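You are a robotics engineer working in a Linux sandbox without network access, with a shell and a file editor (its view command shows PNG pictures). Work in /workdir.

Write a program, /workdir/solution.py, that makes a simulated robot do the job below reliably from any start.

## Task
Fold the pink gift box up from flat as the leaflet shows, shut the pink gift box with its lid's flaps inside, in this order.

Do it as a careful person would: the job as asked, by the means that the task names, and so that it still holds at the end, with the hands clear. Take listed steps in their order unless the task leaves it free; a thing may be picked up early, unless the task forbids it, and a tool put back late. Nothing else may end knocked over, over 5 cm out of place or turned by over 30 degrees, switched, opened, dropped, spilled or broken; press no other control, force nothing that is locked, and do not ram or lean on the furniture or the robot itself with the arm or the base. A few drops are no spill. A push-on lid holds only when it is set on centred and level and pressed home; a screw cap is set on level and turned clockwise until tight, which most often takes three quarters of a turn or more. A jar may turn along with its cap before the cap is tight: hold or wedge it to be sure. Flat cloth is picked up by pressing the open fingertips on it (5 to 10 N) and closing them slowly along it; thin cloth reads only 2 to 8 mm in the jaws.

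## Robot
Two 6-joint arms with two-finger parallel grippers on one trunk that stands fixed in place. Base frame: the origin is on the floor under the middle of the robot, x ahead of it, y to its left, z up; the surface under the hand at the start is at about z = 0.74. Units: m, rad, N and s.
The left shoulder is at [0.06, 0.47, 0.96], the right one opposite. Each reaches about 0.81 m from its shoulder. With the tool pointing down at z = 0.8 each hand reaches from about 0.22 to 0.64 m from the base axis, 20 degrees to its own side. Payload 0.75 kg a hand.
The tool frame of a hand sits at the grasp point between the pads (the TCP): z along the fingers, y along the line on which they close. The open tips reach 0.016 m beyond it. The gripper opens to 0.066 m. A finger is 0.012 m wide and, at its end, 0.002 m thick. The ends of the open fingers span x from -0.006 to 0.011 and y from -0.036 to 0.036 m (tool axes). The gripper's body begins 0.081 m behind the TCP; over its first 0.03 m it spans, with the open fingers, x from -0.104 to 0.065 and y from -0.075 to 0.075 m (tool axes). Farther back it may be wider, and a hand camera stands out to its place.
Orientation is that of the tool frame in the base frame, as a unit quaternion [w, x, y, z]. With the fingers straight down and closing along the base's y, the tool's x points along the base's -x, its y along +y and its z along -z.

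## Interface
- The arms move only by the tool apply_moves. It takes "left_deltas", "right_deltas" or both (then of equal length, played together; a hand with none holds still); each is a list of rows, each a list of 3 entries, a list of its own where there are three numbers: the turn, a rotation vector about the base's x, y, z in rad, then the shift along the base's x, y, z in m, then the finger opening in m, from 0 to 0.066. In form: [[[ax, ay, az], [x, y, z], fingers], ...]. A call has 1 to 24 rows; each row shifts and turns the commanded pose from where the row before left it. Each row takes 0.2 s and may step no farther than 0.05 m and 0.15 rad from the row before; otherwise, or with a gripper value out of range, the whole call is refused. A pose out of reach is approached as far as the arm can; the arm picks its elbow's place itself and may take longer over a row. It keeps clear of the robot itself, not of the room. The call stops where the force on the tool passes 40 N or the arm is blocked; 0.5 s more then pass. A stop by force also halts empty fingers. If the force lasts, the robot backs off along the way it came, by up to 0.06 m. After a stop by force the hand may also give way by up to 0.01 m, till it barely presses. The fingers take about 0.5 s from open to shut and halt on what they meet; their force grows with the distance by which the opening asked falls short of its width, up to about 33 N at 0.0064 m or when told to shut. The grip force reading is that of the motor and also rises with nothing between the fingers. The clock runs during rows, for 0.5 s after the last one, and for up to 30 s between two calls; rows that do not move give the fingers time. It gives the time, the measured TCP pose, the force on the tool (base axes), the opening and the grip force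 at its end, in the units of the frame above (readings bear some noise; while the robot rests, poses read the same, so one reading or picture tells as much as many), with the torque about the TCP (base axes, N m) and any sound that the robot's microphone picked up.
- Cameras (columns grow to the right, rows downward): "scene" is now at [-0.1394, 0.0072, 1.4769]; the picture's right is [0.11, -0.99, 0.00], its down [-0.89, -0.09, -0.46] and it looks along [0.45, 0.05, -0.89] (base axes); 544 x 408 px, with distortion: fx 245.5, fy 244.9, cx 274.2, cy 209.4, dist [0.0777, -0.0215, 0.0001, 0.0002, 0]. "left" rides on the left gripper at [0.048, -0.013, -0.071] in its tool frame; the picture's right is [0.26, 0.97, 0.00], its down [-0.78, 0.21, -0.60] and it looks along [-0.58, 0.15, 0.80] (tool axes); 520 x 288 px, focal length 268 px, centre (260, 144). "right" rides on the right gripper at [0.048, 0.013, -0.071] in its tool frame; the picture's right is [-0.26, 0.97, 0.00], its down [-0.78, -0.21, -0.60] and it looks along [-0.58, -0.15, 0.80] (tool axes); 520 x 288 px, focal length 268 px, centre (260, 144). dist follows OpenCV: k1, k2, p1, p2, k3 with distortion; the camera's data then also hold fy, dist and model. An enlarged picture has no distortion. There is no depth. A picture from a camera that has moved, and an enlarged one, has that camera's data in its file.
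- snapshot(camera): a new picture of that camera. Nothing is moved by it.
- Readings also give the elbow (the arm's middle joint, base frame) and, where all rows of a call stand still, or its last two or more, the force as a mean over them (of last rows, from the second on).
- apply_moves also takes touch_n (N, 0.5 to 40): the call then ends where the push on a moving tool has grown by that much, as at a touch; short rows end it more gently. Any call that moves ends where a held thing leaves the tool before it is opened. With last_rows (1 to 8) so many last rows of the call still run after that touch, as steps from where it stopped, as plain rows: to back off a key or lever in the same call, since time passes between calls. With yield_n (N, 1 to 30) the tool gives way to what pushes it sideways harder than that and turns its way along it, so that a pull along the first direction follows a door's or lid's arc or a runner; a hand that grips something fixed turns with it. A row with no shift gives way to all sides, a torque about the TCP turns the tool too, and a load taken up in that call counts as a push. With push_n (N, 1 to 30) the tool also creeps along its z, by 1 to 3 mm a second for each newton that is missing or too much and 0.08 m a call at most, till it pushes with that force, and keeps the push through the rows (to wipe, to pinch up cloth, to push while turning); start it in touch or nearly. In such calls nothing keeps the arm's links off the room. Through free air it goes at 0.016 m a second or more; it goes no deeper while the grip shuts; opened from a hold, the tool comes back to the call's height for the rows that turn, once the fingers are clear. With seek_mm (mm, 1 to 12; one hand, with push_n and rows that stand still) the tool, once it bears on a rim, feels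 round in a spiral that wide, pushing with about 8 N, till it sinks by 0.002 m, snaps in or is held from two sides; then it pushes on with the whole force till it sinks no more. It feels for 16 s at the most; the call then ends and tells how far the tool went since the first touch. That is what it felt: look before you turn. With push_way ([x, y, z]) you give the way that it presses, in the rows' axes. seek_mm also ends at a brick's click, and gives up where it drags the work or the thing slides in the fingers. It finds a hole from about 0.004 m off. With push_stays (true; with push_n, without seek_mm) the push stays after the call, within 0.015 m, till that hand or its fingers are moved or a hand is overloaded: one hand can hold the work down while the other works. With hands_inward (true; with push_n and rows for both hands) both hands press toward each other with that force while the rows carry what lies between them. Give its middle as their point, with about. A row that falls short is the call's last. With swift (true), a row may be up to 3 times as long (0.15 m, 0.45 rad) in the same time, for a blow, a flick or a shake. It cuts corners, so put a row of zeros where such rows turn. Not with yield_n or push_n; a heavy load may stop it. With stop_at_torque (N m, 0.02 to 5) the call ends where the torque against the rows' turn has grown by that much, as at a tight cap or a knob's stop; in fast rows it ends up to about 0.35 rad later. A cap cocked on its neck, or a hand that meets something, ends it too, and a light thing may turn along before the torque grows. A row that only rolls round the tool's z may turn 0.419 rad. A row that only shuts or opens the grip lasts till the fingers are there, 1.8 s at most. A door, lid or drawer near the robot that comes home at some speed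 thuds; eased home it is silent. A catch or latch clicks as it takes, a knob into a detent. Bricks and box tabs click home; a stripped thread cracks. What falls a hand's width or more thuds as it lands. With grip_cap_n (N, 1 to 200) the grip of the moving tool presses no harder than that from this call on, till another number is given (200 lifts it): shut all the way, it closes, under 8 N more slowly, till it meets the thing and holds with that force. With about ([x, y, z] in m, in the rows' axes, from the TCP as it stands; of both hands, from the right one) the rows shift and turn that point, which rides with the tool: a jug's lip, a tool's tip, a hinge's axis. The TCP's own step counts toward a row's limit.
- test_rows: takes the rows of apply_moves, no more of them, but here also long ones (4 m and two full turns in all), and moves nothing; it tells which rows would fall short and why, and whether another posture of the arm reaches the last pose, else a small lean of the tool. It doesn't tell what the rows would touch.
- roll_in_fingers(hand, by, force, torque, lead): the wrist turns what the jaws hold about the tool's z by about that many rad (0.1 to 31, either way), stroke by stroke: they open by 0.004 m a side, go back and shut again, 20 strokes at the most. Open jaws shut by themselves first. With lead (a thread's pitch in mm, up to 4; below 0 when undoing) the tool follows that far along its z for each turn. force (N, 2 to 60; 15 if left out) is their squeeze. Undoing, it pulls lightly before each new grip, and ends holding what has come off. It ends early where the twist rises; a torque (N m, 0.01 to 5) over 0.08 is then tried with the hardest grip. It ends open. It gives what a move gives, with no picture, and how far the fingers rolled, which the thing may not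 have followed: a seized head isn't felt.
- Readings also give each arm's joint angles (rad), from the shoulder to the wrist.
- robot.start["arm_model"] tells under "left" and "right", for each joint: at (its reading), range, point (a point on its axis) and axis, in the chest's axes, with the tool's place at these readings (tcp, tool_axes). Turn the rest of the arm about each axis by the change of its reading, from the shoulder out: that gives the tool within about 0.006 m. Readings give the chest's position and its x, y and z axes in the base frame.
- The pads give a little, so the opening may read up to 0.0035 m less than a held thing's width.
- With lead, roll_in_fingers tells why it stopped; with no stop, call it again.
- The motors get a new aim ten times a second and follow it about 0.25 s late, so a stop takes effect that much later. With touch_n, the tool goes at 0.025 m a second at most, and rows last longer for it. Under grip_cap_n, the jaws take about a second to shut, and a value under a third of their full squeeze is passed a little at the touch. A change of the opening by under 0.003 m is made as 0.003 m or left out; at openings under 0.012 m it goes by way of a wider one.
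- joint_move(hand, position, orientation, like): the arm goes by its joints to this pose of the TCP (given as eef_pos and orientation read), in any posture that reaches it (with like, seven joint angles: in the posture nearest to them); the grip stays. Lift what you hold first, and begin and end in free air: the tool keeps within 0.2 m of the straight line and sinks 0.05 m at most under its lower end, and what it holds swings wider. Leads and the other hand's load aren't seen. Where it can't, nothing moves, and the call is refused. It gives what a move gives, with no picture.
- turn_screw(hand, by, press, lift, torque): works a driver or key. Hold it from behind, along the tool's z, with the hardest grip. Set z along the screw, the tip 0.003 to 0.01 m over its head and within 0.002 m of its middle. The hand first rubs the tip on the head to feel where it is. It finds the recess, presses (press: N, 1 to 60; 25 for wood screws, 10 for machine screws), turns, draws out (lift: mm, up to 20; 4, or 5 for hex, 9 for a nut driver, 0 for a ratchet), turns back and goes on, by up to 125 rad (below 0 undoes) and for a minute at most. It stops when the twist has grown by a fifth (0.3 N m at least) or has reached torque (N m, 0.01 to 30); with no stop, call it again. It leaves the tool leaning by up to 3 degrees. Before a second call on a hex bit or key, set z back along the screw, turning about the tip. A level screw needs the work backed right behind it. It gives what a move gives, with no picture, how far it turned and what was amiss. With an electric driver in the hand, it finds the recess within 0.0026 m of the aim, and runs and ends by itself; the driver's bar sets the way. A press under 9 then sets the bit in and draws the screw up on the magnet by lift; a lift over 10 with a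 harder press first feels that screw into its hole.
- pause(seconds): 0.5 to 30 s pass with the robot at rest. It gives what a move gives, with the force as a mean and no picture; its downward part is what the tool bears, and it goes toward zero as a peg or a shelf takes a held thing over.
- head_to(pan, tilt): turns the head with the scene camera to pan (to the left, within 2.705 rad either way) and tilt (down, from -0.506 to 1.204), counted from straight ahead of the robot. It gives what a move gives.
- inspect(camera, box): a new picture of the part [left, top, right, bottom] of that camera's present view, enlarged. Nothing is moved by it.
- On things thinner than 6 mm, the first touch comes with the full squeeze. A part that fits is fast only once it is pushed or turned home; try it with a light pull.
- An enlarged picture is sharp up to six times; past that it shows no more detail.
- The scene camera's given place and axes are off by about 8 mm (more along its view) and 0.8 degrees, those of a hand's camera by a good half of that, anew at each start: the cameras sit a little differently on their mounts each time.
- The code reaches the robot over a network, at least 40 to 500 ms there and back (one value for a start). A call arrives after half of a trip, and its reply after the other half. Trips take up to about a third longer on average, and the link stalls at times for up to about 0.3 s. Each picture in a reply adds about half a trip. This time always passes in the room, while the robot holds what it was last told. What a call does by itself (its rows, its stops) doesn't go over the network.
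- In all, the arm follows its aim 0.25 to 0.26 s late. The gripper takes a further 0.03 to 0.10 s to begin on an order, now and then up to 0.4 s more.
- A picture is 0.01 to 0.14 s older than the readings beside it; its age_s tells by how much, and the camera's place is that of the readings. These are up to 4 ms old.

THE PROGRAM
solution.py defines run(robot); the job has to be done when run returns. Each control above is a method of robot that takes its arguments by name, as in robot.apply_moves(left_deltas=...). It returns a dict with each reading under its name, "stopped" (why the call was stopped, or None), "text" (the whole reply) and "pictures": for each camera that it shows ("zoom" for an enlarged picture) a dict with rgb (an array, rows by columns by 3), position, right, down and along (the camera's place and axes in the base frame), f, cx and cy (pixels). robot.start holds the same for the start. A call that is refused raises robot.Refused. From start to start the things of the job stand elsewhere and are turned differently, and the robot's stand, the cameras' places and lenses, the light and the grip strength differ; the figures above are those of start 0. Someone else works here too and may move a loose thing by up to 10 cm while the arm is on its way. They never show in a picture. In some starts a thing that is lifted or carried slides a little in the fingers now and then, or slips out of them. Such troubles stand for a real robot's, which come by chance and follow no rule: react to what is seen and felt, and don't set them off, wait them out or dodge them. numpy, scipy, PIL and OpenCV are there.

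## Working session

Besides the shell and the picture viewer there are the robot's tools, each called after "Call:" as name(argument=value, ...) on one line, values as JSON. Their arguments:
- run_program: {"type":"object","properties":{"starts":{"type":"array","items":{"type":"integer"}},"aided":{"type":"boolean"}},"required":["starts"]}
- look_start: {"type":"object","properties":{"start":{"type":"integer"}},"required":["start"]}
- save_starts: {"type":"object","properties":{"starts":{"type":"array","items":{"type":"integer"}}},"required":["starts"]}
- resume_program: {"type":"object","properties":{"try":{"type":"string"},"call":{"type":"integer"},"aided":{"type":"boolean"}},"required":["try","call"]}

Start 0 reads:
t: 0.0
left_eef_pos: [0.3354, 0.1097, 0.9845]
left_orientation: [-0.004, 0.002, 1.0, 0.007]
left_wrist_force: [0.0, 0.4, 0.0]
left_moment: [0.01, 0.04, -0.02]
left_gripper_width: 0.0659
left_finger_force: 0.1
left_joint angles: [0.92, 0.351, 0.0, 1.344, -0.002, 1.463, 0.915]
left_elbow: [0.1569, 0.3431, 1.221]
right_eef_pos: [0.3873, -0.1519, 0.9683]
right_orientation: [-0.005, -0.003, 1.0, -0.005]
right_wrist_force: [0.0, 0.1, 0.7]
right_moment: [-0.03, 0.02, -0.01]
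right_gripper_width: 0.0659
right_finger_force: 0.1
right_joint angles: [0.771, 0.37, 0.0, 1.37, 0.0, 1.417, 0.766]
right_elbow: [0.178, -0.3559, 1.218]
chest position: [-0.0001, 0.0001, 0.96]
chest axes: [[1.0, 0.0, 0.0], [0.0, 1.0, 0.0], [0.0, 0.0, 1.0]]
head pan, tilt: [0.106, 1.098]
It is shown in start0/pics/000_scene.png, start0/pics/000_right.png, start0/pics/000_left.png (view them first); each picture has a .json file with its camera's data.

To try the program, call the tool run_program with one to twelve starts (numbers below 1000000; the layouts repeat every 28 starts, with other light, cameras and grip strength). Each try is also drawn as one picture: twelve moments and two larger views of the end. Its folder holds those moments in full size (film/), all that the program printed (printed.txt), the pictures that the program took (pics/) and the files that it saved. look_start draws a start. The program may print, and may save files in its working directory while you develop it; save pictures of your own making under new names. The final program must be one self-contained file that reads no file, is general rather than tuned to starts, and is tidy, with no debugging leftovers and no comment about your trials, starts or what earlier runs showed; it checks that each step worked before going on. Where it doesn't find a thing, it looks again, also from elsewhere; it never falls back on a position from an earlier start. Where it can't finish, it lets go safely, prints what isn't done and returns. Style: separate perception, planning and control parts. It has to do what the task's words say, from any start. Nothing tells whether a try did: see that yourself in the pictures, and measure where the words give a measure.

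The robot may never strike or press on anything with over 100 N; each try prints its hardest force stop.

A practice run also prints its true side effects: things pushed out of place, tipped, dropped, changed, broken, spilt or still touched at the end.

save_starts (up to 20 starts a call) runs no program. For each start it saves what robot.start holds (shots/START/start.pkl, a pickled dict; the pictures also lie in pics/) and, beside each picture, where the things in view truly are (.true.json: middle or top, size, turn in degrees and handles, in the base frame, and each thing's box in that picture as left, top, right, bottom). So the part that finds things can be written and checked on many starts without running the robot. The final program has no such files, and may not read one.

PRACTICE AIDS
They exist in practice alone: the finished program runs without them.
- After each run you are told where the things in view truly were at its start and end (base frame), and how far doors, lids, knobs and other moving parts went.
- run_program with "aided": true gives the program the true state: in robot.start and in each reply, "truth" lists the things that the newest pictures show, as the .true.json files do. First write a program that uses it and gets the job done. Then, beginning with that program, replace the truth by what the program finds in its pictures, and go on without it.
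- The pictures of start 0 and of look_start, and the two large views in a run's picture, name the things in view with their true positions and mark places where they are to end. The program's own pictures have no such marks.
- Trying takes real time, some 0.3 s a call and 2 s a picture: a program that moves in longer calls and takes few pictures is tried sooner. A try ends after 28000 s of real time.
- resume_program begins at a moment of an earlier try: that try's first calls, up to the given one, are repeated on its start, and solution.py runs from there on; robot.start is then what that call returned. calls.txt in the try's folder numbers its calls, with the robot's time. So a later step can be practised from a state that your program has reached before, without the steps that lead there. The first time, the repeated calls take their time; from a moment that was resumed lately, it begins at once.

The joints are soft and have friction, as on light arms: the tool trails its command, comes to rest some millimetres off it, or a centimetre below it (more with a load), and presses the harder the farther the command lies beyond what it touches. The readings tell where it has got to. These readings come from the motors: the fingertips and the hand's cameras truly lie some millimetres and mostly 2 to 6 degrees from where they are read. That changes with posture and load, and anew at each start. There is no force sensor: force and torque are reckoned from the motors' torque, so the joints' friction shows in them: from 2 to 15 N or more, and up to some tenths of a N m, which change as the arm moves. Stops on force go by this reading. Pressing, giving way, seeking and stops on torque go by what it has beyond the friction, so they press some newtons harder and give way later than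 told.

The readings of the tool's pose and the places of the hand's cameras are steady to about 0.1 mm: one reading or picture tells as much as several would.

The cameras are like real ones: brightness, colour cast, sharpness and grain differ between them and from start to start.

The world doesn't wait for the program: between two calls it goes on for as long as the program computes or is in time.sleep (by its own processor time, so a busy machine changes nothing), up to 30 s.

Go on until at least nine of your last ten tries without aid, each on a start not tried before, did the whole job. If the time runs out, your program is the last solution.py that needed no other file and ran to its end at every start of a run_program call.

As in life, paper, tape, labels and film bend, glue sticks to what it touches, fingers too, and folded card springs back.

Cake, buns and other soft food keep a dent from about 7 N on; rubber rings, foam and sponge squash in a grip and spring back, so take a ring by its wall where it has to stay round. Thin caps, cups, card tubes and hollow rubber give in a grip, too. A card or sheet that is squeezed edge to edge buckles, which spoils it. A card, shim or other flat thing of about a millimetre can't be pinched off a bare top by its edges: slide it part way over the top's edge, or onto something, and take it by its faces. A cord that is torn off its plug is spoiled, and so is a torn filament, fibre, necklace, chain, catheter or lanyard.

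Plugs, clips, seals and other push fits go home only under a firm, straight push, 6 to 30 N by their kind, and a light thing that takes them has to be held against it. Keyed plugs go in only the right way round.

```bash
cd /workdir; ls -laR . | head -50; cat start0/pics/*.json; nproc; free -g; python3 -c "import cv2, scipy, numpy; print(cv2.__version__, scipy.__version__, numpy.__version__)"
```

```text
.:
total 16
drwxr-xr-x  4 agent agent 4096 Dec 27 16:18 .
drwxr-xr-x 22 root  root  4096 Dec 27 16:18 ..
drwxr-xr-x  2 agent agent 4096 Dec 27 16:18 pics
drwxr-xr-x  3 agent agent 4096 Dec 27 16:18 start0

./pics:
total 8
drwxr-xr-x 2 agent agent 4096 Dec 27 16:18 .
drwxr-xr-x 4 agent agent 4096 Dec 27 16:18 ..

./start0:
total 12
drwxr-xr-x 3 agent agent 4096 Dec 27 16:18 .
drwxr-xr-x 4 agent agent 4096 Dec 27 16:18 ..
drwxr-xr-x 2 agent agent 4096 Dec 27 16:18 pics

./start0/pics:
total 660
drwxr-xr-x 2 agent agent   4096 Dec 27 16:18 .
drwxr-xr-x 3 agent agent   4096 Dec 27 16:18 ..
-rw-r--r-- 1 agent agent    198 Jan  1  1970 000_left.json
-rw-r--r-- 1 agent agent 188546 Jan  1  1970 000_left.png
-rw-r--r-- 1 agent agent    200 Jan  1  1970 000_right.json
-rw-r--r-- 1 agent agent 191166 Jan  1  1970 000_right.png
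-rw-r--r-- 1 agent agent    276 Jan  1  1970 000_scene.json
-rw-r--r-- 1 agent agent 268826 Jan  1  1970 000_scene.png
{"position": [0.2882, 0.0953, 1.0569], "right": [-0.2522, 0.9675, 0.0164], "down": [0.7818, 0.1938, 0.5927], "along": [0.5702, 0.1624, -0.8053], "f": 267.8, "cx": 260.0, "cy": 144.0, "age_s": 0.018}{"position": [0.3403, -0.139, 1.0403], "right": [0.2522, 0.9676, -0.0124], "down": [0.7832, -0.1965, 0.5898], "along": [0.5682, -0.1585, -0.8074], "f": 267.8, "cx": 260.0, "cy": 144.0, "age_s": 0.038}{"position": [-0.1394, 0.0072, 1.4769], "right": [0.1062, -0.9943, 0.0], "down": [-0.885, -0.0945, -0.4558], "along": [0.4532, 0.0484, -0.8901], "f": 245.5, "cx": 274.2, "cy": 209.4, "fy": 244.9, "dist": [0.0777, -0.0215, 0.0001, 0.0002, 0], "model": "radial", "age_s": 0.029}2
               total        used        free      shared  buff/cache   available
Mem:               3           0           3           0           0           3
Swap:              0           0           0
4.12.0 1.16.1 2.3.5
```

View /workdir/start0/pics/000_scene.png

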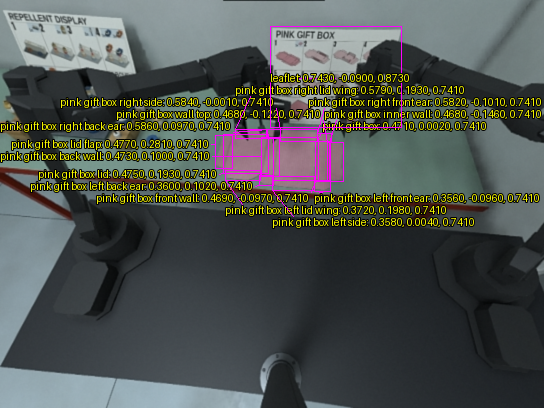

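View /workdir/start0/pics/000_left.png

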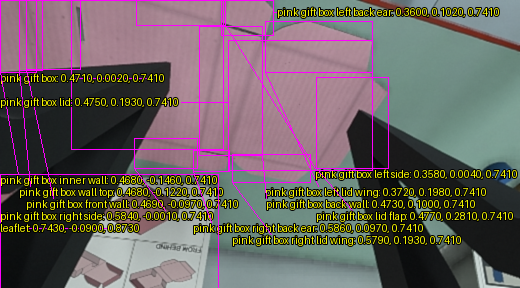

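View /workdir/start0/pics/000_right.png

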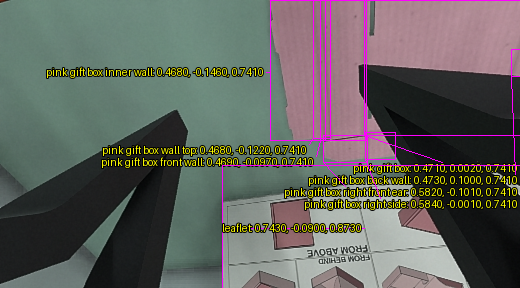

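Call:
save_starts(starts=[0,1,2,3,4,5,6,7,8,9,10,11,12,13,14,15,16,17,18,19])

```text
shots/0: start.pkl, pics/000_scene.true.json, pics/000_right.true.json, pics/000_left.true.json
shots/1: start.pkl, pics/000_scene.true.json, pics/000_right.true.json, pics/000_left.true.json
shots/2: start.pkl, pics/000_scene.true.json, pics/000_right.true.json, pics/000_left.true.json
shots/3: start.pkl, pics/000_scene.true.json, pics/000_right.true.json, pics/000_left.true.json
shots/4: start.pkl, pics/000_scene.true.json, pics/000_right.true.json, pics/000_left.true.json
shots/5: start.pkl, pics/000_scene.true.json, pics/000_right.true.json, pics/000_left.true.json
shots/6: start.pkl, pics/000_scene.true.json, pics/000_right.true.json, pics/000_left.true.json
shots/7: start.pkl, pics/000_scene.true.json, pics/000_right.true.json, pics/000_left.true.json
shots/8: start.pkl, pics/000_scene.true.json, pics/000_right.true.json, pics/000_left.true.json
shots/9: start.pkl, pics/000_scene.true.json, pics/000_right.true.json, pics/000_left.true.json
shots/10: start.pkl, pics/000_scene.true.json, pics/000_right.true.json, pics/000_left.true.json
shots/11: start.pkl, pics/000_scene.true.json, pics/000_right.true.json, pics/000_left.true.json
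shots/12: start.pkl, pics/000_scene.true.json, pics/000_right.true.json, pics/000_left.true.json
shots/13: start.pkl, pics/000_scene.true.json, pics/000_right.true.json, pics/000_left.true.json
shots/14: start.pkl, pics/000_scene.true.json, pics/000_right.true.json, pics/000_left.true.json
shots/15: start.pkl, pics/000_scene.true.json, pics/000_right.true.json, pics/000_left.true.json
shots/16: start.pkl, pics/000_scene.true.json, pics/000_right.true.json, pics/000_left.true.json
shots/17: start.pkl, pics/000_scene.true.json, pics/000_right.true.json, pics/000_left.true.json
shots/18: start.pkl, pics/000_scene.true.json, pics/000_right.true.json, pics/000_left.true.json
shots/19: start.pkl, pics/000_scene.true.json, pics/000_right.true.json, pics/000_left.true.json
```

Call:
look_start(start=1)

```text
t: 0.0
left_eef_pos: [0.3389, 0.0982, 1.0251]
left_orientation: [-0.005, 0.002, 1.0, 0.005]
left_wrist_force: [0.5, 0.1, -0.4]
left_moment: [0.04, 0.02, 0.01]
left_gripper_width: 0.066
left_finger_force: 0.1
left_joint angles: [0.927, 0.384, 0.0, 1.155, 0.002, 1.616, 0.922]
left_elbow: [0.161, 0.336, 1.2159]
right_eef_pos: [0.36, -0.21, 0.9709]
right_orientation: [-0.005, -0.002, 1.0, -0.004]
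right_wrist_force: [0.1, 0.0, 0.0]
right_moment: [-0.04, 0.01, 0.02]
right_gripper_width: 0.066
right_finger_force: 0.2
right_joint angles: [0.714, 0.169, 0.0, 1.653, 0.0, 1.333, 0.709]
right_elbow: [0.1432, -0.398, 1.2459]
chest position: [-0.0001, 0.0001, 0.9601]
chest axes: [[1.0, 0.0, 0.0], [0.0, 1.0, 0.0], [0.0, 0.0, 1.0]]
head pan, tilt: [0.133, 1.042]
pictures: runs/002_start1/pics/000_scene.png, runs/002_start1/pics/000_right.png, runs/002_start1/pics/000_left.png
```

```bash
cd /workdir; cat shots/0/pics/000_scene.true.json; echo; python3 -c "
import pickle
d=pickle.load(open('shots/0/start.pkl','rb'))
for k,v in d.items():
    if k=='pictures':
        for c,p in v.items(): print(c,{kk:(vv if kk!='rgb' else vv.shape) for kk,vv in p.items()})
    else: print(k,repr(v))
"; ls shots/0/pics
```

```text
{"time_s": 0.0, "things": [{"name": "pink gift box", "centre": [0.471, 0.002, 0.741], "size": [0.183, 0.153, 0.003], "yaw": -1.0, "tilt": 0, "foot_top_z": [0.74, 0.743], "box": [273, 137, 318, 180]}, {"name": "pink gift box left front ear", "centre": [0.356, -0.096, 0.741], "handles": [[0.364, -0.117, 0.741]], "moves": "turns", "axis": [-1.0, 0.02, 0.0], "pivot": [0.356, -0.069, 0.741], "now": -0.0, "shut_open": [90.0, 0.0], "box": [314, 180, 330, 191]}, {"name": "pink gift box inner wall", "centre": [0.468, -0.146, 0.741], "handles": [[0.468, -0.159, 0.741]], "moves": "turns", "axis": [-1.0, 0.02, 0.0], "pivot": [0.468, -0.125, 0.741], "now": 0.0, "shut_open": [90.0, 0.0], "box": [329, 142, 343, 181]}, {"name": "pink gift box wall top", "centre": [0.468, -0.122, 0.741], "moves": "turns", "axis": [-1.0, 0.02, 0.0], "pivot": [0.468, -0.118, 0.741], "now": -0.0, "shut_open": [90.0, 0.0], "box": [327, 142, 330, 180]}, {"name": "pink gift box left back ear", "centre":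 [0.36, 0.102, 0.741], "handles": [[0.37, 0.12, 0.741]], "moves": "turns", "axis": [1.0, -0.02, 0.0], "pivot": [0.359, 0.077, 0.741], "now": 0.0, "shut_open": [90.0, 0.0], "box": [259, 175, 273, 185]}, {"name": "pink gift box front wall", "centre": [0.469, -0.097, 0.741], "moves": "turns", "axis": [-1.0, 0.02, 0.0], "pivot": [0.469, -0.075, 0.741], "now": -0.0, "shut_open": [90.0, 0.0], "box": [315, 141, 329, 181]}, {"name": "pink gift box left lid wing", "centre": [0.372, 0.198, 0.741], "handles": [[0.362, 0.208, 0.741]], "moves": "turns", "axis": [0.02, 1.0, 0.0], "pivot": [0.388, 0.195, 0.741], "now": 0.0, "shut_open": [90.0, 0.0], "box": [225, 170, 260, 180]}, {"name": "pink gift box left side", "centre": [0.358, 0.004, 0.741], "moves": "turns", "axis": [0.02, 1.0, 0.0], "pivot": [0.38, 0.004, 0.741], "now": 0.0, "shut_open": [90.0, 0.0], "box": [272, 176, 314, 190]}, {"name": "pink gift box back wall", "centre": [0.473, 0.1, 0.741], "moves": "turns", "axis": [1.0, -0.02, 0.0], "pivot": [0.473, 0.078, 0.741], "now": -0.0, "shut_open": [90.0, 0.0], "box": [261, 137, 279, 176]}, {"name": "pink gift box lid", "centre": [0.475, 0.193, 0.741], "moves": "turns", "axis": [1.0, -0.02, 0.0], "pivot": [0.474, 0.121, 0.741], "now": 0.0, "shut_open": [90.0, 0.0], "box": [223, 134, 268, 173]}, {"name": "pink gift box right front ear", "centre": [0.582, -0.101, 0.741], "handles": [[0.577, -0.122, 0.741]], "moves": "turns", "axis": [-1.0, 0.02, 0.0], "pivot": [0.583, -0.074, 0.741], "now": -0.0, "shut_open": [90.0, 0.0], "box": [317, 133, 331, 141]}, {"name": "pink gift box lid flap", "centre": [0.477, 0.281, 0.741], "handles": [[0.478, 0.291, 0.741]], "moves": "turns", "axis": [1.0, -0.02, 0.0], "pivot": [0.477, 0.264, 0.741], "now": 0.0, "shut_open": [90.0, 0.0], "box": [215, 135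, 232, 168]}, {"name": "pink gift box right side", "centre": [0.584, -0.001, 0.741], "moves": "turns", "axis": [-0.02, -1.0, 0.0], "pivot": [0.563, 0.0, 0.741], "now": 0.0, "shut_open": [90.0, 0.0], "box": [280, 129, 317, 141]}, {"name": "pink gift box right back ear", "centre": [0.586, 0.097, 0.741], "handles": [[0.582, 0.115, 0.741]], "moves": "turns", "axis": [1.0, -0.02, 0.0], "pivot": [0.587, 0.072, 0.741], "now": 0.0, "shut_open": [90.0, 0.0], "box": [267, 129, 280, 138]}, {"name": "pink gift box right lid wing", "centre": [0.579, 0.193, 0.741], "handles": [[0.59, 0.203, 0.741]], "moves": "turns", "axis": [-0.02, -1.0, 0.0], "pivot": [0.562, 0.191, 0.741], "now": 0.0, "shut_open": [90.0, 0.0], "box": [235, 129, 266, 138]}, {"name": "leaflet", "centre": [0.743, -0.09, 0.873], "size": [0.42, 0.193, 0.265], "yaw": -89.0, "tilt": 0, "foot_top_z": [0.74, 1.005], "box": [270, 26, 401, 127]}]}
stopped None
text 't: 0.0\nleft_eef_pos: [0.3354, 0.1097, 0.9845]\nleft_orientation: [-0.004, 0.002, 1.0, 0.007]\nleft_wrist_force: [0.0, 0.4, 0.0]\nleft_moment: [0.01, 0.04, -0.02]\nleft_gripper_width: 0.0659\nleft_finger_force: 0.1\nleft_joint angles: [0.92, 0.351, 0.0, 1.344, -0.002, 1.463, 0.915]\nleft_elbow: [0.1569, 0.3431, 1.221]\nright_eef_pos: [0.3873, -0.1519, 0.9683]\nright_orientation: [-0.005, -0.003, 1.0, -0.005]\nright_wrist_force: [0.0, 0.1, 0.7]\nright_moment: [-0.03, 0.02, -0.01]\nright_gripper_width: 0.0659\nright_finger_force: 0.1\nright_joint angles: [0.771, 0.37, 0.0, 1.37, 0.0, 1.417, 0.766]\nright_elbow: [0.178, -0.3559, 1.218]\nchest position: [-0.0001, 0.0001, 0.96]\nchest axes: [[1.0, 0.0, 0.0], [0.0, 1.0, 0.0], [0.0, 0.0, 1.0]]\nhead pan, tilt: [0.106, 1.098]'
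t 0.0
left_eef_pos [0.3354, 0.1097, 0.9845]
left_orientation [-0.004, 0.002, 1.0, 0.007]
left_wrist_force [0.0, 0.4, 0.0]
left_moment [0.01, 0.04, -0.02]
left_gripper_width 0.0659
left_finger_force 0.1
left_joint angles [0.92, 0.351, 0.0, 1.344, -0.002, 1.463, 0.915]
left_elbow [0.1569, 0.3431, 1.221]
right_eef_pos [0.3873, -0.1519, 0.9683]
right_orientation [-0.005, -0.003, 1.0, -0.005]
right_wrist_force [0.0, 0.1, 0.7]
right_moment [-0.03, 0.02, -0.01]
right_gripper_width 0.0659
right_finger_force 0.1
right_joint angles [0.771, 0.37, 0.0, 1.37, 0.0, 1.417, 0.766]
right_elbow [0.178, -0.3559, 1.218]
chest position [-0.0001, 0.0001, 0.96]
chest axes [[1.0, 0.0, 0.0], [0.0, 1.0, 0.0], [0.0, 0.0, 1.0]]
head pan, tilt [0.106, 1.098]
scene {'position': array([-0.1394,  0.0072,  1.4769]), 'right': array([ 0.1062, -0.9943,  0.    ]), 'down': array([-0.885 , -0.0945, -0.4558]), 'along': array([ 0.4532,  0.0484, -0.8901]), 'f': 245.5, 'cx': 274.2, 'cy': 209.4, 'fy': 244.9, 'dist': array([ 0.0777, -0.0215,  0.0001,  0.0002,  0.    ]), 'model': 'radial', 'age_s': 0.029, 'rgb': (408, 544, 3)}
right {'position': array([ 0.3403, -0.139 ,  1.0403]), 'right': array([ 0.2522,  0.9676, -0.0124]), 'down': array([ 0.7832, -0.1965,  0.5898]), 'along': array([ 0.5682, -0.1585, -0.8074]), 'f': 267.8, 'cx': 260.0, 'cy': 144.0, 'age_s': 0.038, 'rgb': (288, 520, 3)}
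left {'position': array([0.2882, 0.0953, 1.0569]), 'right': array([-0.2522,  0.9675,  0.0164]), 'down': array([0.7818, 0.1938, 0.5927]), 'along': array([ 0.5702,  0.1624, -0.8053]), 'f': 267.8, 'cx': 260.0, 'cy': 144.0, 'age_s': 0.018, 'rgb': (288, 520, 3)}
arm_model {'left': {'at': [0.91892, 0.35133, 0.0, 1.34338, -0.00105, 1.46293, 0.9149], 'range': [[-3.05433, 3.05433], [-1.81514, 1.22173], [0.0, 0.0], [0.03491, 3.10669], [-3.05433, 3.05433], [-1.8326, 2.19911], [-3.05433, 3.05433]], 'point': [[0.06, 0.47, -0.048], [0.06, 0.47, 0.0], [0.06, 0.47, 0.0], [0.1566, 0.3435, 0.2612], [0.277, 0.1857, 0.2365], [0.3372, 0.1068, 0.2241], [0.3362, 0.1082, 0.1194]], 'axis': [[0.0, 0.0, -1.0], [0.795, 0.6067, 0.0], [0.0, 0.0, 0.0], [0.795, 0.6067, 0.0], [-0.602, 0.7889, 0.1236], [0.795, 0.6066, 0.001], [0.009, -0.0134, 0.9999]], 'slides': [False, False, False, False, False, False, False], 'tcp': [0.3354, 0.1095, 0.0244], 'tool_axes': [[-1.0, 0.0033, 0.0083], [0.0034, 0.9999, 0.0133], [-0.0082, 0.0134, -0.9999]]}, 'right': {'at': [0.77091, 0.36949, 0.0, 1.37008, 0.00017, 1.41791, 0.76568], 'range': [[-3.05433, 3.05433], [-1.81514, 1.22173], [0.0, 0.0], [0.03491, 3.10669], [-3.05433, 3.05433], [-1.8326, 2.19911], [-3.05433, 3.05433]], 'point': [[0.06, -0.47, -0.0481], [0.06, -0.47, 0.0], [0.06, -0.47, 0.0], [0.1775, -0.3558, 0.2582], [0.319, -0.2184, 0.2246], [0.3897, -0.1497, 0.2078], [0.3884, -0.1509, 0.1031]], 'axis': [[0.0, 0.0, 1.0], [-0.6968, 0.7172, 0.0], [0.0, 0.0, 0.0], [-0.6968, 0.7172, 0.0], [0.7071, 0.6869, -0.168], [-0.6968, 0.7173, 0.0002], [-0.0116, -0.011, -0.9999]], 'slides': [False, False, False, False, False, False, False], 'tcp': [0.3874, -0.1519, 0.0081], 'tool_axes': [[-0.9999, -0.0044, 0.0108], [-0.0046, 0.9999, -0.0109], [-0.0108, -0.011, -0.9999]]}}
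000_left.json
000_left.png
000_left.true.json
000_right.json
000_right.png
000_right.true.json
000_scene.json
000_scene.png
000_scene.true.json
```

```bash
cd /workdir; python3 -c "
from PIL import Image
import glob
W=Image.new('RGB',(544*4,408*3))
for i in range(12):
    im=Image.open(f'shots/{i}/pics/000_scene.png')
    W.paste(im,((i%4)*544,(i//4)*408))
W.save('/tmp/m.png')
"
```

```text
(no output)
```

View /tmp/m.png

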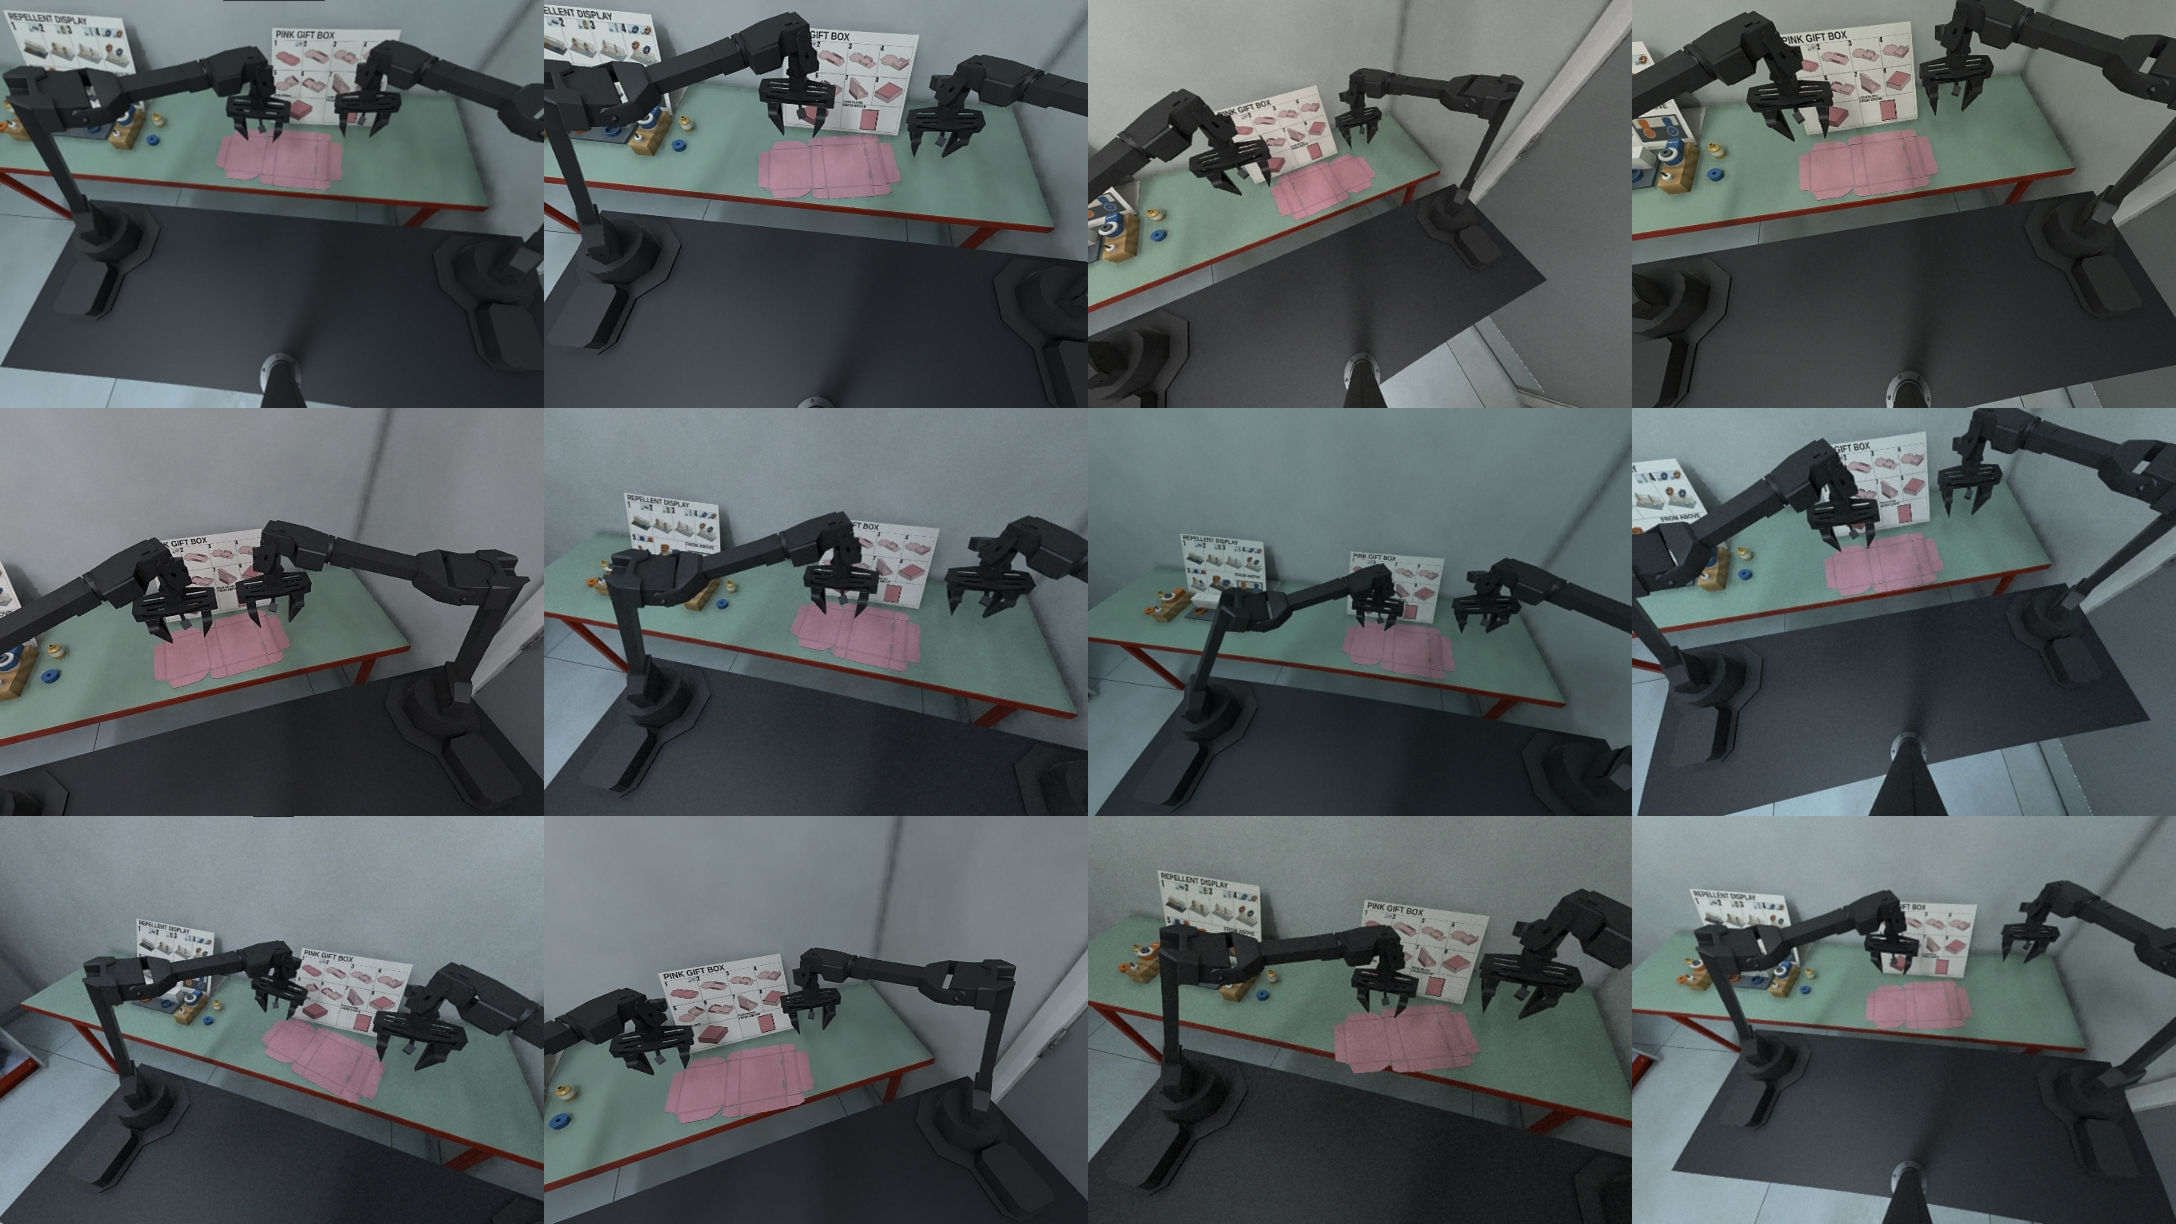

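```bash
cd /workdir; python3 -c "
import json,pickle
for i in range(20):
    t=json.load(open(f'shots/{i}/pics/000_scene.true.json'))['things']
    d=pickle.load(open(f'shots/{i}/start.pkl','rb'))
    b=[x for x in t if x['name']=='pink gift box'][0]
    l=[x for x in t if x['name']=='leaflet']
    print(i,b['centre'],b['size'],b['yaw'],b['foot_top_z'], [(x['centre'],x['yaw']) for x in l], d['pictures']['scene']['position'], d['pictures']['scene']['f'], d['pictures']['left']['f'],d['chest position'], len(t))
"
cat > solution.py <<'EOF'
import numpy as np
from PIL import Image
def run(robot):
    r=robot.apply_moves(left_deltas=[[[0,0,0],[0,0.04,0.0],0.066]]*6, right_deltas=[[[0,0,0],[0,-0.04,0.0],0.066]]*6)
    print(r['text'])
    print(list(r.keys()), list(r['pictures'].keys()))
    r=robot.head_to(pan=-0.05,tilt=0.75)
    print(r['text'])
    r=robot.snapshot(camera='scene')
    p=r['pictures']['scene']
    def proj(P):
        d=np.array(P)-p['position']
        z=d@p['along']
        return p['cx']+p['f']*(d@p['right'])/z, p['cy']+p['f']*(d@p['down'])/z
    u,v=proj([0.743,-0.09,0.873])
    print(u,v)
    for box in ([u-70,v-55,u+70,v+55],[u-65,v-45,u+5,v+8],[u-5,v-45,u+65,v+8],[u-65,v-15,u+5,v+38],[u-5,v-15,u+65,v+38],[u-65,v+5,u+65,v+55]):
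        r=robot.inspect(camera='scene',box=[int(b) for b in box])
        print(r['text'], r['pictures']['zoom']['rgb'].shape)
    u,v=proj([0.47,0.07,0.74])
    r=robot.inspect(camera='scene',box=[int(b) for b in [u-80,v-50,u+80,v+50]])
    print({k:v for k,v in r['pictures']['zoom'].items() if k!='rgb'})
EOF
```

```text
0 [0.471, 0.002, 0.741] [0.183, 0.153, 0.003] -1.0 [0.74, 0.743] [([0.743, -0.09, 0.873], -89.0)] [-0.1394  0.0072  1.4769] 245.5 267.8 [-0.0001, 0.0001, 0.96] 16
1 [0.488, -0.023, 0.741] [0.183, 0.153, 0.003] 11.0 [0.74, 0.743] [] [-0.1354  0.0096  1.4809] 275.4 267.8 [-0.0001, 0.0001, 0.9601] 15
2 [0.483, -0.078, 0.741] [0.183, 0.153, 0.003] -177.0 [0.74, 0.743] [([0.725, -0.051, 0.873], -85.0)] [-0.1403 -0.0324  1.4827] 202.0 267.8 [0.0, -0.0001, 0.96] 16
3 [0.467, -0.048, 0.741] [0.183, 0.153, 0.003] 0.0 [0.74, 0.743] [] [-0.138  -0.0135  1.4791] 265.0 267.8 [0.0002, -0.0001, 0.9599] 15
4 [0.491, -0.042, 0.741] [0.183, 0.153, 0.003] 4.0 [0.74, 0.743] [] [-0.1225 -0.0223  1.4995] 264.3 267.8 [0.0001, 0.0, 0.96] 11
5 [0.48, -0.045, 0.741] [0.183, 0.153, 0.003] -2.0 [0.74, 0.743] [] [-0.1239  0.0181  1.4959] 254.9 267.8 [0.0, 0.0, 0.96] 13
6 [0.472, -0.111, 0.741] [0.183, 0.153, 0.003] -1.0 [0.74, 0.743] [([0.727, 0.0, 0.873], -90.0)] [-0.12    0.0138  1.5007] 213.4 267.8 [0.0002, -0.0001, 0.9598] 16
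7 [0.457, -0.088, 0.741] [0.183, 0.153, 0.003] 1.0 [0.74, 0.743] [] [-0.1425 -0.0124  1.4749] 225.3 267.8 [-0.0001, -0.0, 0.96] 15
8 [0.472, -0.006, 0.741] [0.183, 0.153, 0.003] -13.0 [0.74, 0.743] [([0.741, 0.02, 0.873], -90.0)] [-0.1244  0.0306  1.5006] 238.8 267.8 [-0.0001, 0.0, 0.9602] 16
9 [0.452, -0.016, 0.741] [0.183, 0.153, 0.003] -9.0 [0.74, 0.743] [([0.741, 0.02, 0.873], -90.0)] [-0.1225 -0.0299  1.5032] 259.9 267.8 [0.0001, -0.0, 0.9599] 16
10 [0.463, -0.047, 0.741] [0.183, 0.153, 0.003] 21.0 [0.74, 0.743] [([0.744, 0.035, 0.873], -92.0)] [-0.1286  0.0192  1.4902] 266.9 267.8 [-0.0, -0.0, 0.9599] 16
11 [0.431, -0.038, 0.741] [0.183, 0.153, 0.003] 9.0 [0.74, 0.743] [([0.698, 0.027, 0.873], -90.0)] [-0.1345  0.0077  1.4815] 201.0 267.8 [-0.0002, 0.0001, 0.96] 16
12 [0.474, -0.043, 0.741] [0.183, 0.153, 0.003] 18.0 [0.74, 0.743] [([0.744, 0.044, 0.873], -88.0)] [-0.1204 -0.0141  1.4999] 209.0 267.8 [0.0001, 0.0001, 0.9601] 16
13 [0.454, -0.03, 0.741] [0.183, 0.153, 0.003] 18.0 [0.74, 0.743] [([0.745, 0.05, 0.873], -91.0)] [-0.1197  0.0058  1.4996] 234.8 267.8 [-0.0001, -0.0001, 0.96] 16
14 [0.463, -0.054, 0.741] [0.183, 0.153, 0.003] 3.0 [0.74, 0.743] [([0.741, 0.016, 0.873], -88.0)] [-0.1239  0.0075  1.4937] 260.1 267.8 [-0.0001, -0.0, 0.9599] 16
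15 [0.469, -0.045, 0.741] [0.183, 0.153, 0.003] 12.0 [0.74, 0.743] [([0.74, 0.032, 0.873], -89.0)] [-0.1365  0.0202  1.4819] 259.6 267.8 [0.0001, 0.0, 0.9601] 16
16 [0.443, -0.013, 0.741] [0.183, 0.153, 0.003] -8.0 [0.74, 0.743] [] [-0.1324 -0.0107  1.4839] 214.9 267.8 [0.0, 0.0001, 0.9602] 15
17 [0.453, 0.046, 0.741] [0.183, 0.153, 0.003] -170.0 [0.74, 0.743] [([0.712, 0.114, 0.873], -93.0)] [-0.1198  0.0276  1.5064] 240.7 267.8 [-0.0001, 0.0, 0.96] 16
18 [0.462, -0.069, 0.741] [0.183, 0.153, 0.003] 1.0 [0.74, 0.743] [([0.741, 0.02, 0.873], -90.0)] [-0.136   0.0107  1.4803] 234.5 267.8 [0.0, -0.0, 0.96] 16
19 [0.454, -0.096, 0.741] [0.183, 0.153, 0.003] -11.0 [0.74, 0.743] [([0.736, 0.019, 0.873], -94.0)] [-1.1920e-01 -3.0000e-04  1.5001e+00] 231.5 267.8 [-0.0, -0.0001, 0.9599] 16
```

Call:
run_program(starts=[0], aided=true)

```text
start 0: the program ran to its end; ended at 6 s after 10 calls; force stops 0; side effects: none; picture: runs/003_start0/film.png
truly, at the start (base frame, m): pink gift box middle [0.471, 0.002, 0.741], turned -1.0 degrees; pink gift box left front ear middle [0.356, -0.096, 0.741], turned to -0.0 degrees (shut 90.0, open 0.0); pink gift box inner wall middle [0.468, -0.146, 0.741], turned to 0.0 degrees (shut 90.0, open 0.0); pink gift box wall top middle [0.468, -0.122, 0.741], turned to -0.0 degrees (shut 90.0, open 0.0); pink gift box left back ear middle [0.36, 0.102, 0.741], turned to 0.0 degrees (shut 90.0, open 0.0); pink gift box front wall middle [0.469, -0.097, 0.741], turned to -0.0 degrees (shut 90.0, open 0.0); pink gift box left lid wing middle [0.372, 0.198, 0.741], turned to 0.0 degrees (shut 90.0, open 0.0); pink gift box left side middle [0.358, 0.004, 0.741], turned to 0.0 degrees (shut 90.0, open 0.0); pink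 gift box back wall middle [0.473, 0.1, 0.741], turned to -0.0 degrees (shut 90.0, open 0.0); pink gift box lid middle [0.475, 0.193, 0.741], turned to 0.0 degrees (shut 90.0, open 0.0); pink gift box right front ear middle [0.582, -0.101, 0.741], turned to -0.0 degrees (shut 90.0, open 0.0); pink gift box lid flap middle [0.477, 0.281, 0.741], turned to 0.0 degrees (shut 90.0, open 0.0); pink gift box right side middle [0.584, -0.001, 0.741], turned to 0.0 degrees (shut 90.0, open 0.0); pink gift box right back ear middle [0.586, 0.097, 0.741], turned to 0.0 degrees (shut 90.0, open 0.0); pink gift box right lid wing middle [0.579, 0.193, 0.741], turned to 0.0 degrees (shut 90.0, open 0.0); leaflet middle [0.743, -0.09, 0.873], turned -89.0 degrees
truly, at the end (base frame, m): pink gift box middle [0.471, 0.002, 0.741], turned -1.0 degrees; pink gift box lid flap middle [0.477, 0.281, 0.741], turned to 0.0 degrees (shut 90.0, open 0.0); pink gift box left lid wing middle [0.372, 0.198, 0.741], turned to 0.0 degrees (shut 90.0, open 0.0); pink gift box lid middle [0.475, 0.193, 0.741], turned to 0.0 degrees (shut 90.0, open 0.0); pink gift box inner wall middle [0.468, -0.146, 0.741], turned to 0.0 degrees (shut 90.0, open 0.0); pink gift box left back ear middle [0.36, 0.102, 0.741], turned to 0.0 degrees (shut 90.0, open 0.0); blue vent cap middle [0.495, 0.56, 0.748], turned -90.0 degrees; pink gift box wall top middle [0.468, -0.122, 0.741], turned to -0.0 degrees (shut 90.0, open 0.0); pink gift box back wall middle [0.473, 0.1, 0.741], turned to -0.0 degrees (shut 90.0, open 0.0); pink gift box left front ear middle [0.356, -0.096, 0.741], turned to -0.0 degrees (shut 90.0, open 0.0); pink gift box right lid wing middle [0.579, 0.193, 0.741], turned to 0.0 degrees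 (shut 90.0, open 0.0); pink gift box front wall middle [0.469, -0.097, 0.741], turned to -0.0 degrees (shut 90.0, open 0.0); refill bottle middle [0.585, 0.56, 0.767], turned -90.0 degrees; pink gift box right front ear middle [0.582, -0.101, 0.741], turned to -0.0 degrees (shut 90.0, open 0.0); pink gift box left side middle [0.358, 0.004, 0.741], turned to 0.0 degrees (shut 90.0, open 0.0); parts block middle [0.53, 0.66, 0.763], turned -90.0 degrees
truly, parts that move: pink gift box left front ear turns from 90 (shut) to 0 (open) degrees: -0 at the start, -0 to -0 on the way, -0 at the end; pink gift box inner wall turns from 90 (shut) to 0 (open) degrees: 0 at the start, 0 to 0 on the way, 0 at the end; pink gift box wall top turns from 90 (shut) to 0 (open) degrees: -0 at the start, -0 to -0 on the way, -0 at the end; pink gift box left back ear turns from 90 (shut) to 0 (open) degrees: 0 at the start, 0 to 0 on the way, 0 at the end; pink gift box front wall turns from 90 (shut) to 0 (open) degrees: -0 at the start, -0 to -0 on the way, -0 at the end; pink gift box left lid wing turns from 90 (shut) to 0 (open) degrees: 0 at the start, 0 to 0 on the way, 0 at the end; pink gift box left side turns from 90 (shut) to 0 (open) degrees: 0 at the start, 0 to 0 on the way, 0 at the end; pink gift box back wall turns from 90 (shut) to 0 (open) degrees: -0 at the start, -0 to -0 on the way, -0 at the end
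0.076, 0.463, 1.2651]
right_eef_pos: [0.3893, -0.3898, 0.9713]
right_orientation: [-0.009, -0.001, 1.0, -0.003]
right_wrist_force: [7.9, 4.3, 0.9]
right_moment: [-0.07, 0.16, 0.0]
right_gripper_width: 0.0659
right_finger_force: 0.1
right_joint angles: [0.241, -0.01, 0.0, 1.885, -0.002, 1.286, 0.237]
right_elbow: [0.1149, -0.4572, 1.2611]
left joints allow a turn about the tool's z of: [3.316, -2.618]
right joints allow a turn about the tool's z of: [2.793, -3.142]
chest position: [-0.0001, 0.0001, 0.96]
chest axes: [[1.0, 0.0, 0.0], [0.0, 1.0, 0.0], [0.0, 0.0, 1.0]]
head pan, tilt: [0.106, 1.098]
['stopped', 'text', 't', 'left_eef_pos', 'left_orientation', 'left_wrist_force', 'left_moment', 'left_gripper_width', 'left_finger_force', 'left_joint angles', 'left_elbow', 'right_eef_pos', 'right_orientation', 'right_wrist_force', 'right_moment', 'right_gripper_width', 'right_finger_force', 'right_joint angles', 'right_elbow', "left joints allow a turn about the tool's z of", "right joints allow a turn about the tool's z of", 'chest position', 'chest axes', 'head pan, tilt', 'truth', 'pictures'] []
t: 3.3
left_eef_pos: [0.337, 0.3484, 0.9893]
left_orientation: [-0.01, 0.001, 1.0, 0.003]
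left_wrist_force: [7.1, -3.8, 1.3]
left_moment: [0.05, 0.1, 0.01]
left_gripper_width: 0.0659
left_finger_force: 0.1
left_joint angles: [0.412, -0.141, 0.0, 1.97, 0.002, 1.333, 0.41]
left_elbow: [0.075, 0.4629, 1.2649]
right_eef_pos: [0.3886, -0.39, 0.971]
right_orientation: [-0.009, -0.002, 1.0, -0.003]
right_wrist_force: [8.7, 2.0, 0.5]
right_moment: [-0.14, 0.15, 0.02]
right_gripper_width: 0.0659
right_finger_force: 0.0
right_joint angles: [0.241, -0.012, 0.0, 1.887, -0.002, 1.286, 0.236]
right_elbow: [0.114, -0.457, 1.2612]
chest position: [-0.0001, 0.0001, 0.96]
chest axes: [[1.0, 0.0, 0.0], [0.0, 1.0, 0.0], [0.0, 0.0, 1.0]]
head pan, tilt: [-0.051, 0.75]
283.9223943383487 180.0755911377845
3.74 times; it has an f, cx and cy of its own (410, 544, 3)
7.77 times; it has an f, cx and cy of its own (410, 544, 3)
7.76 times; it has an f, cx and cy of its own (410, 544, 3)
7.73 times; it has an f, cx and cy of its own (410, 544, 3)
7.73 times; it has an f, cx and cy of its own (410, 544, 3)
4.21 times; it has an f, cx and cy of its own (410, 544, 3)
{'position': array([-0.1166, -0.0046,  1.5047]), 'right': array([-0.0504, -0.9987,  0.    ]), 'down': array([-0.6814,  0.0344, -0.7311]), 'along': array([ 0.7302, -0.0368, -0.6823]), 'f': 843.2, 'cx': 363.2, 'cy': 63.3, 'age_s': 0.023}
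```

```bash
cd /workdir; ls -R runs/003_start0; cat runs/003_start0/calls.txt
```

```text
runs/003_start0:
calls.txt
film
film.png
pics
printed.txt
solution.py

runs/003_start0/film:
00_0s.png
01_0s.png
02_0s.png
03_4s.png
04_4s.png
05_4s.png
06_4s.png
07_4s.png
08_4s.png
09_6s.png
10_6s.png
11_6s.png

runs/003_start0/pics:
000_left.json
000_left.png
000_right.json
000_right.png
000_scene.json
000_scene.png
003_scene.json
003_scene.png
004_zoom.json
004_zoom.png
005_zoom.json
005_zoom.png
006_zoom.json
006_zoom.png
007_zoom.json
007_zoom.png
008_zoom.json
008_zoom.png
009_zoom.json
009_zoom.png
010_zoom.json
010_zoom.png
1 1.9 s apply_moves
2 3.3 s head_to
3 3.6 s snapshot
4 4.0 s inspect
5 4.3 s inspect
6 4.7 s inspect
7 5.1 s inspect
8 5.5 s inspect
9 5.9 s inspect
10 6.2 s inspect
```

View /workdir/runs/003_start0/film.png

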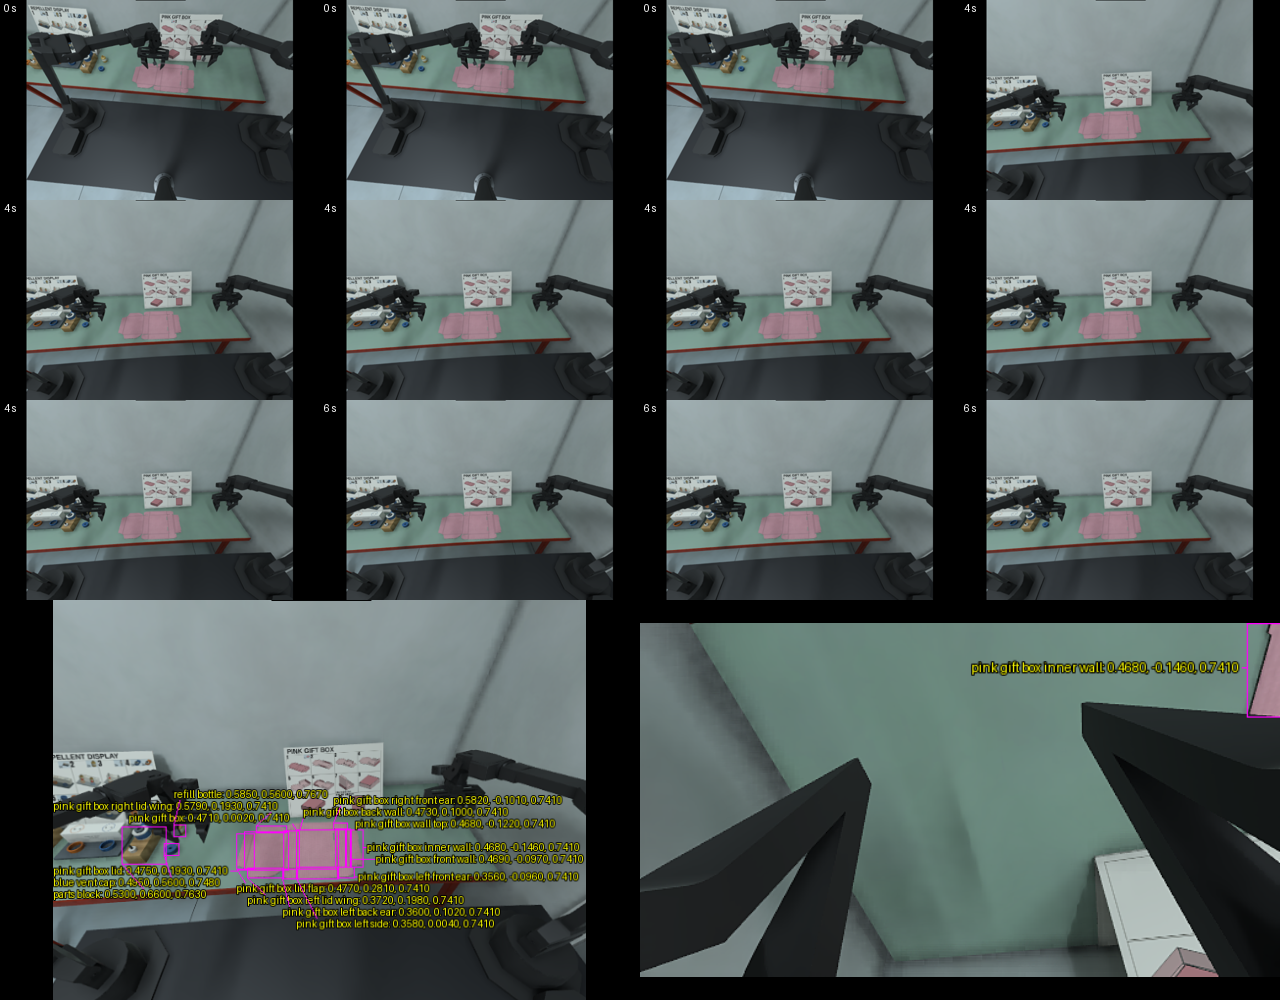

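```bash
cd /workdir; python3 -c "
from PIL import Image
W=Image.new('RGB',(1088*2,820*2))
for k,i in enumerate([5,6,7,8]):
    im=Image.open(f'runs/003_start0/pics/{i:03d}_zoom.png').resize((1088,820),Image.LANCZOS)
    W.paste(im,((k%2)*1088,(k//2)*820))
W.save('/tmp/m.png')
Image.open('runs/003_start0/pics/004_zoom.png').resize((1088,820),Image.LANCZOS).save('/tmp/a.png')
Image.open('runs/003_start0/pics/010_zoom.png').resize((1632,1230),Image.LANCZOS).save('/tmp/b.png')
"
```

```text
(no output)
```

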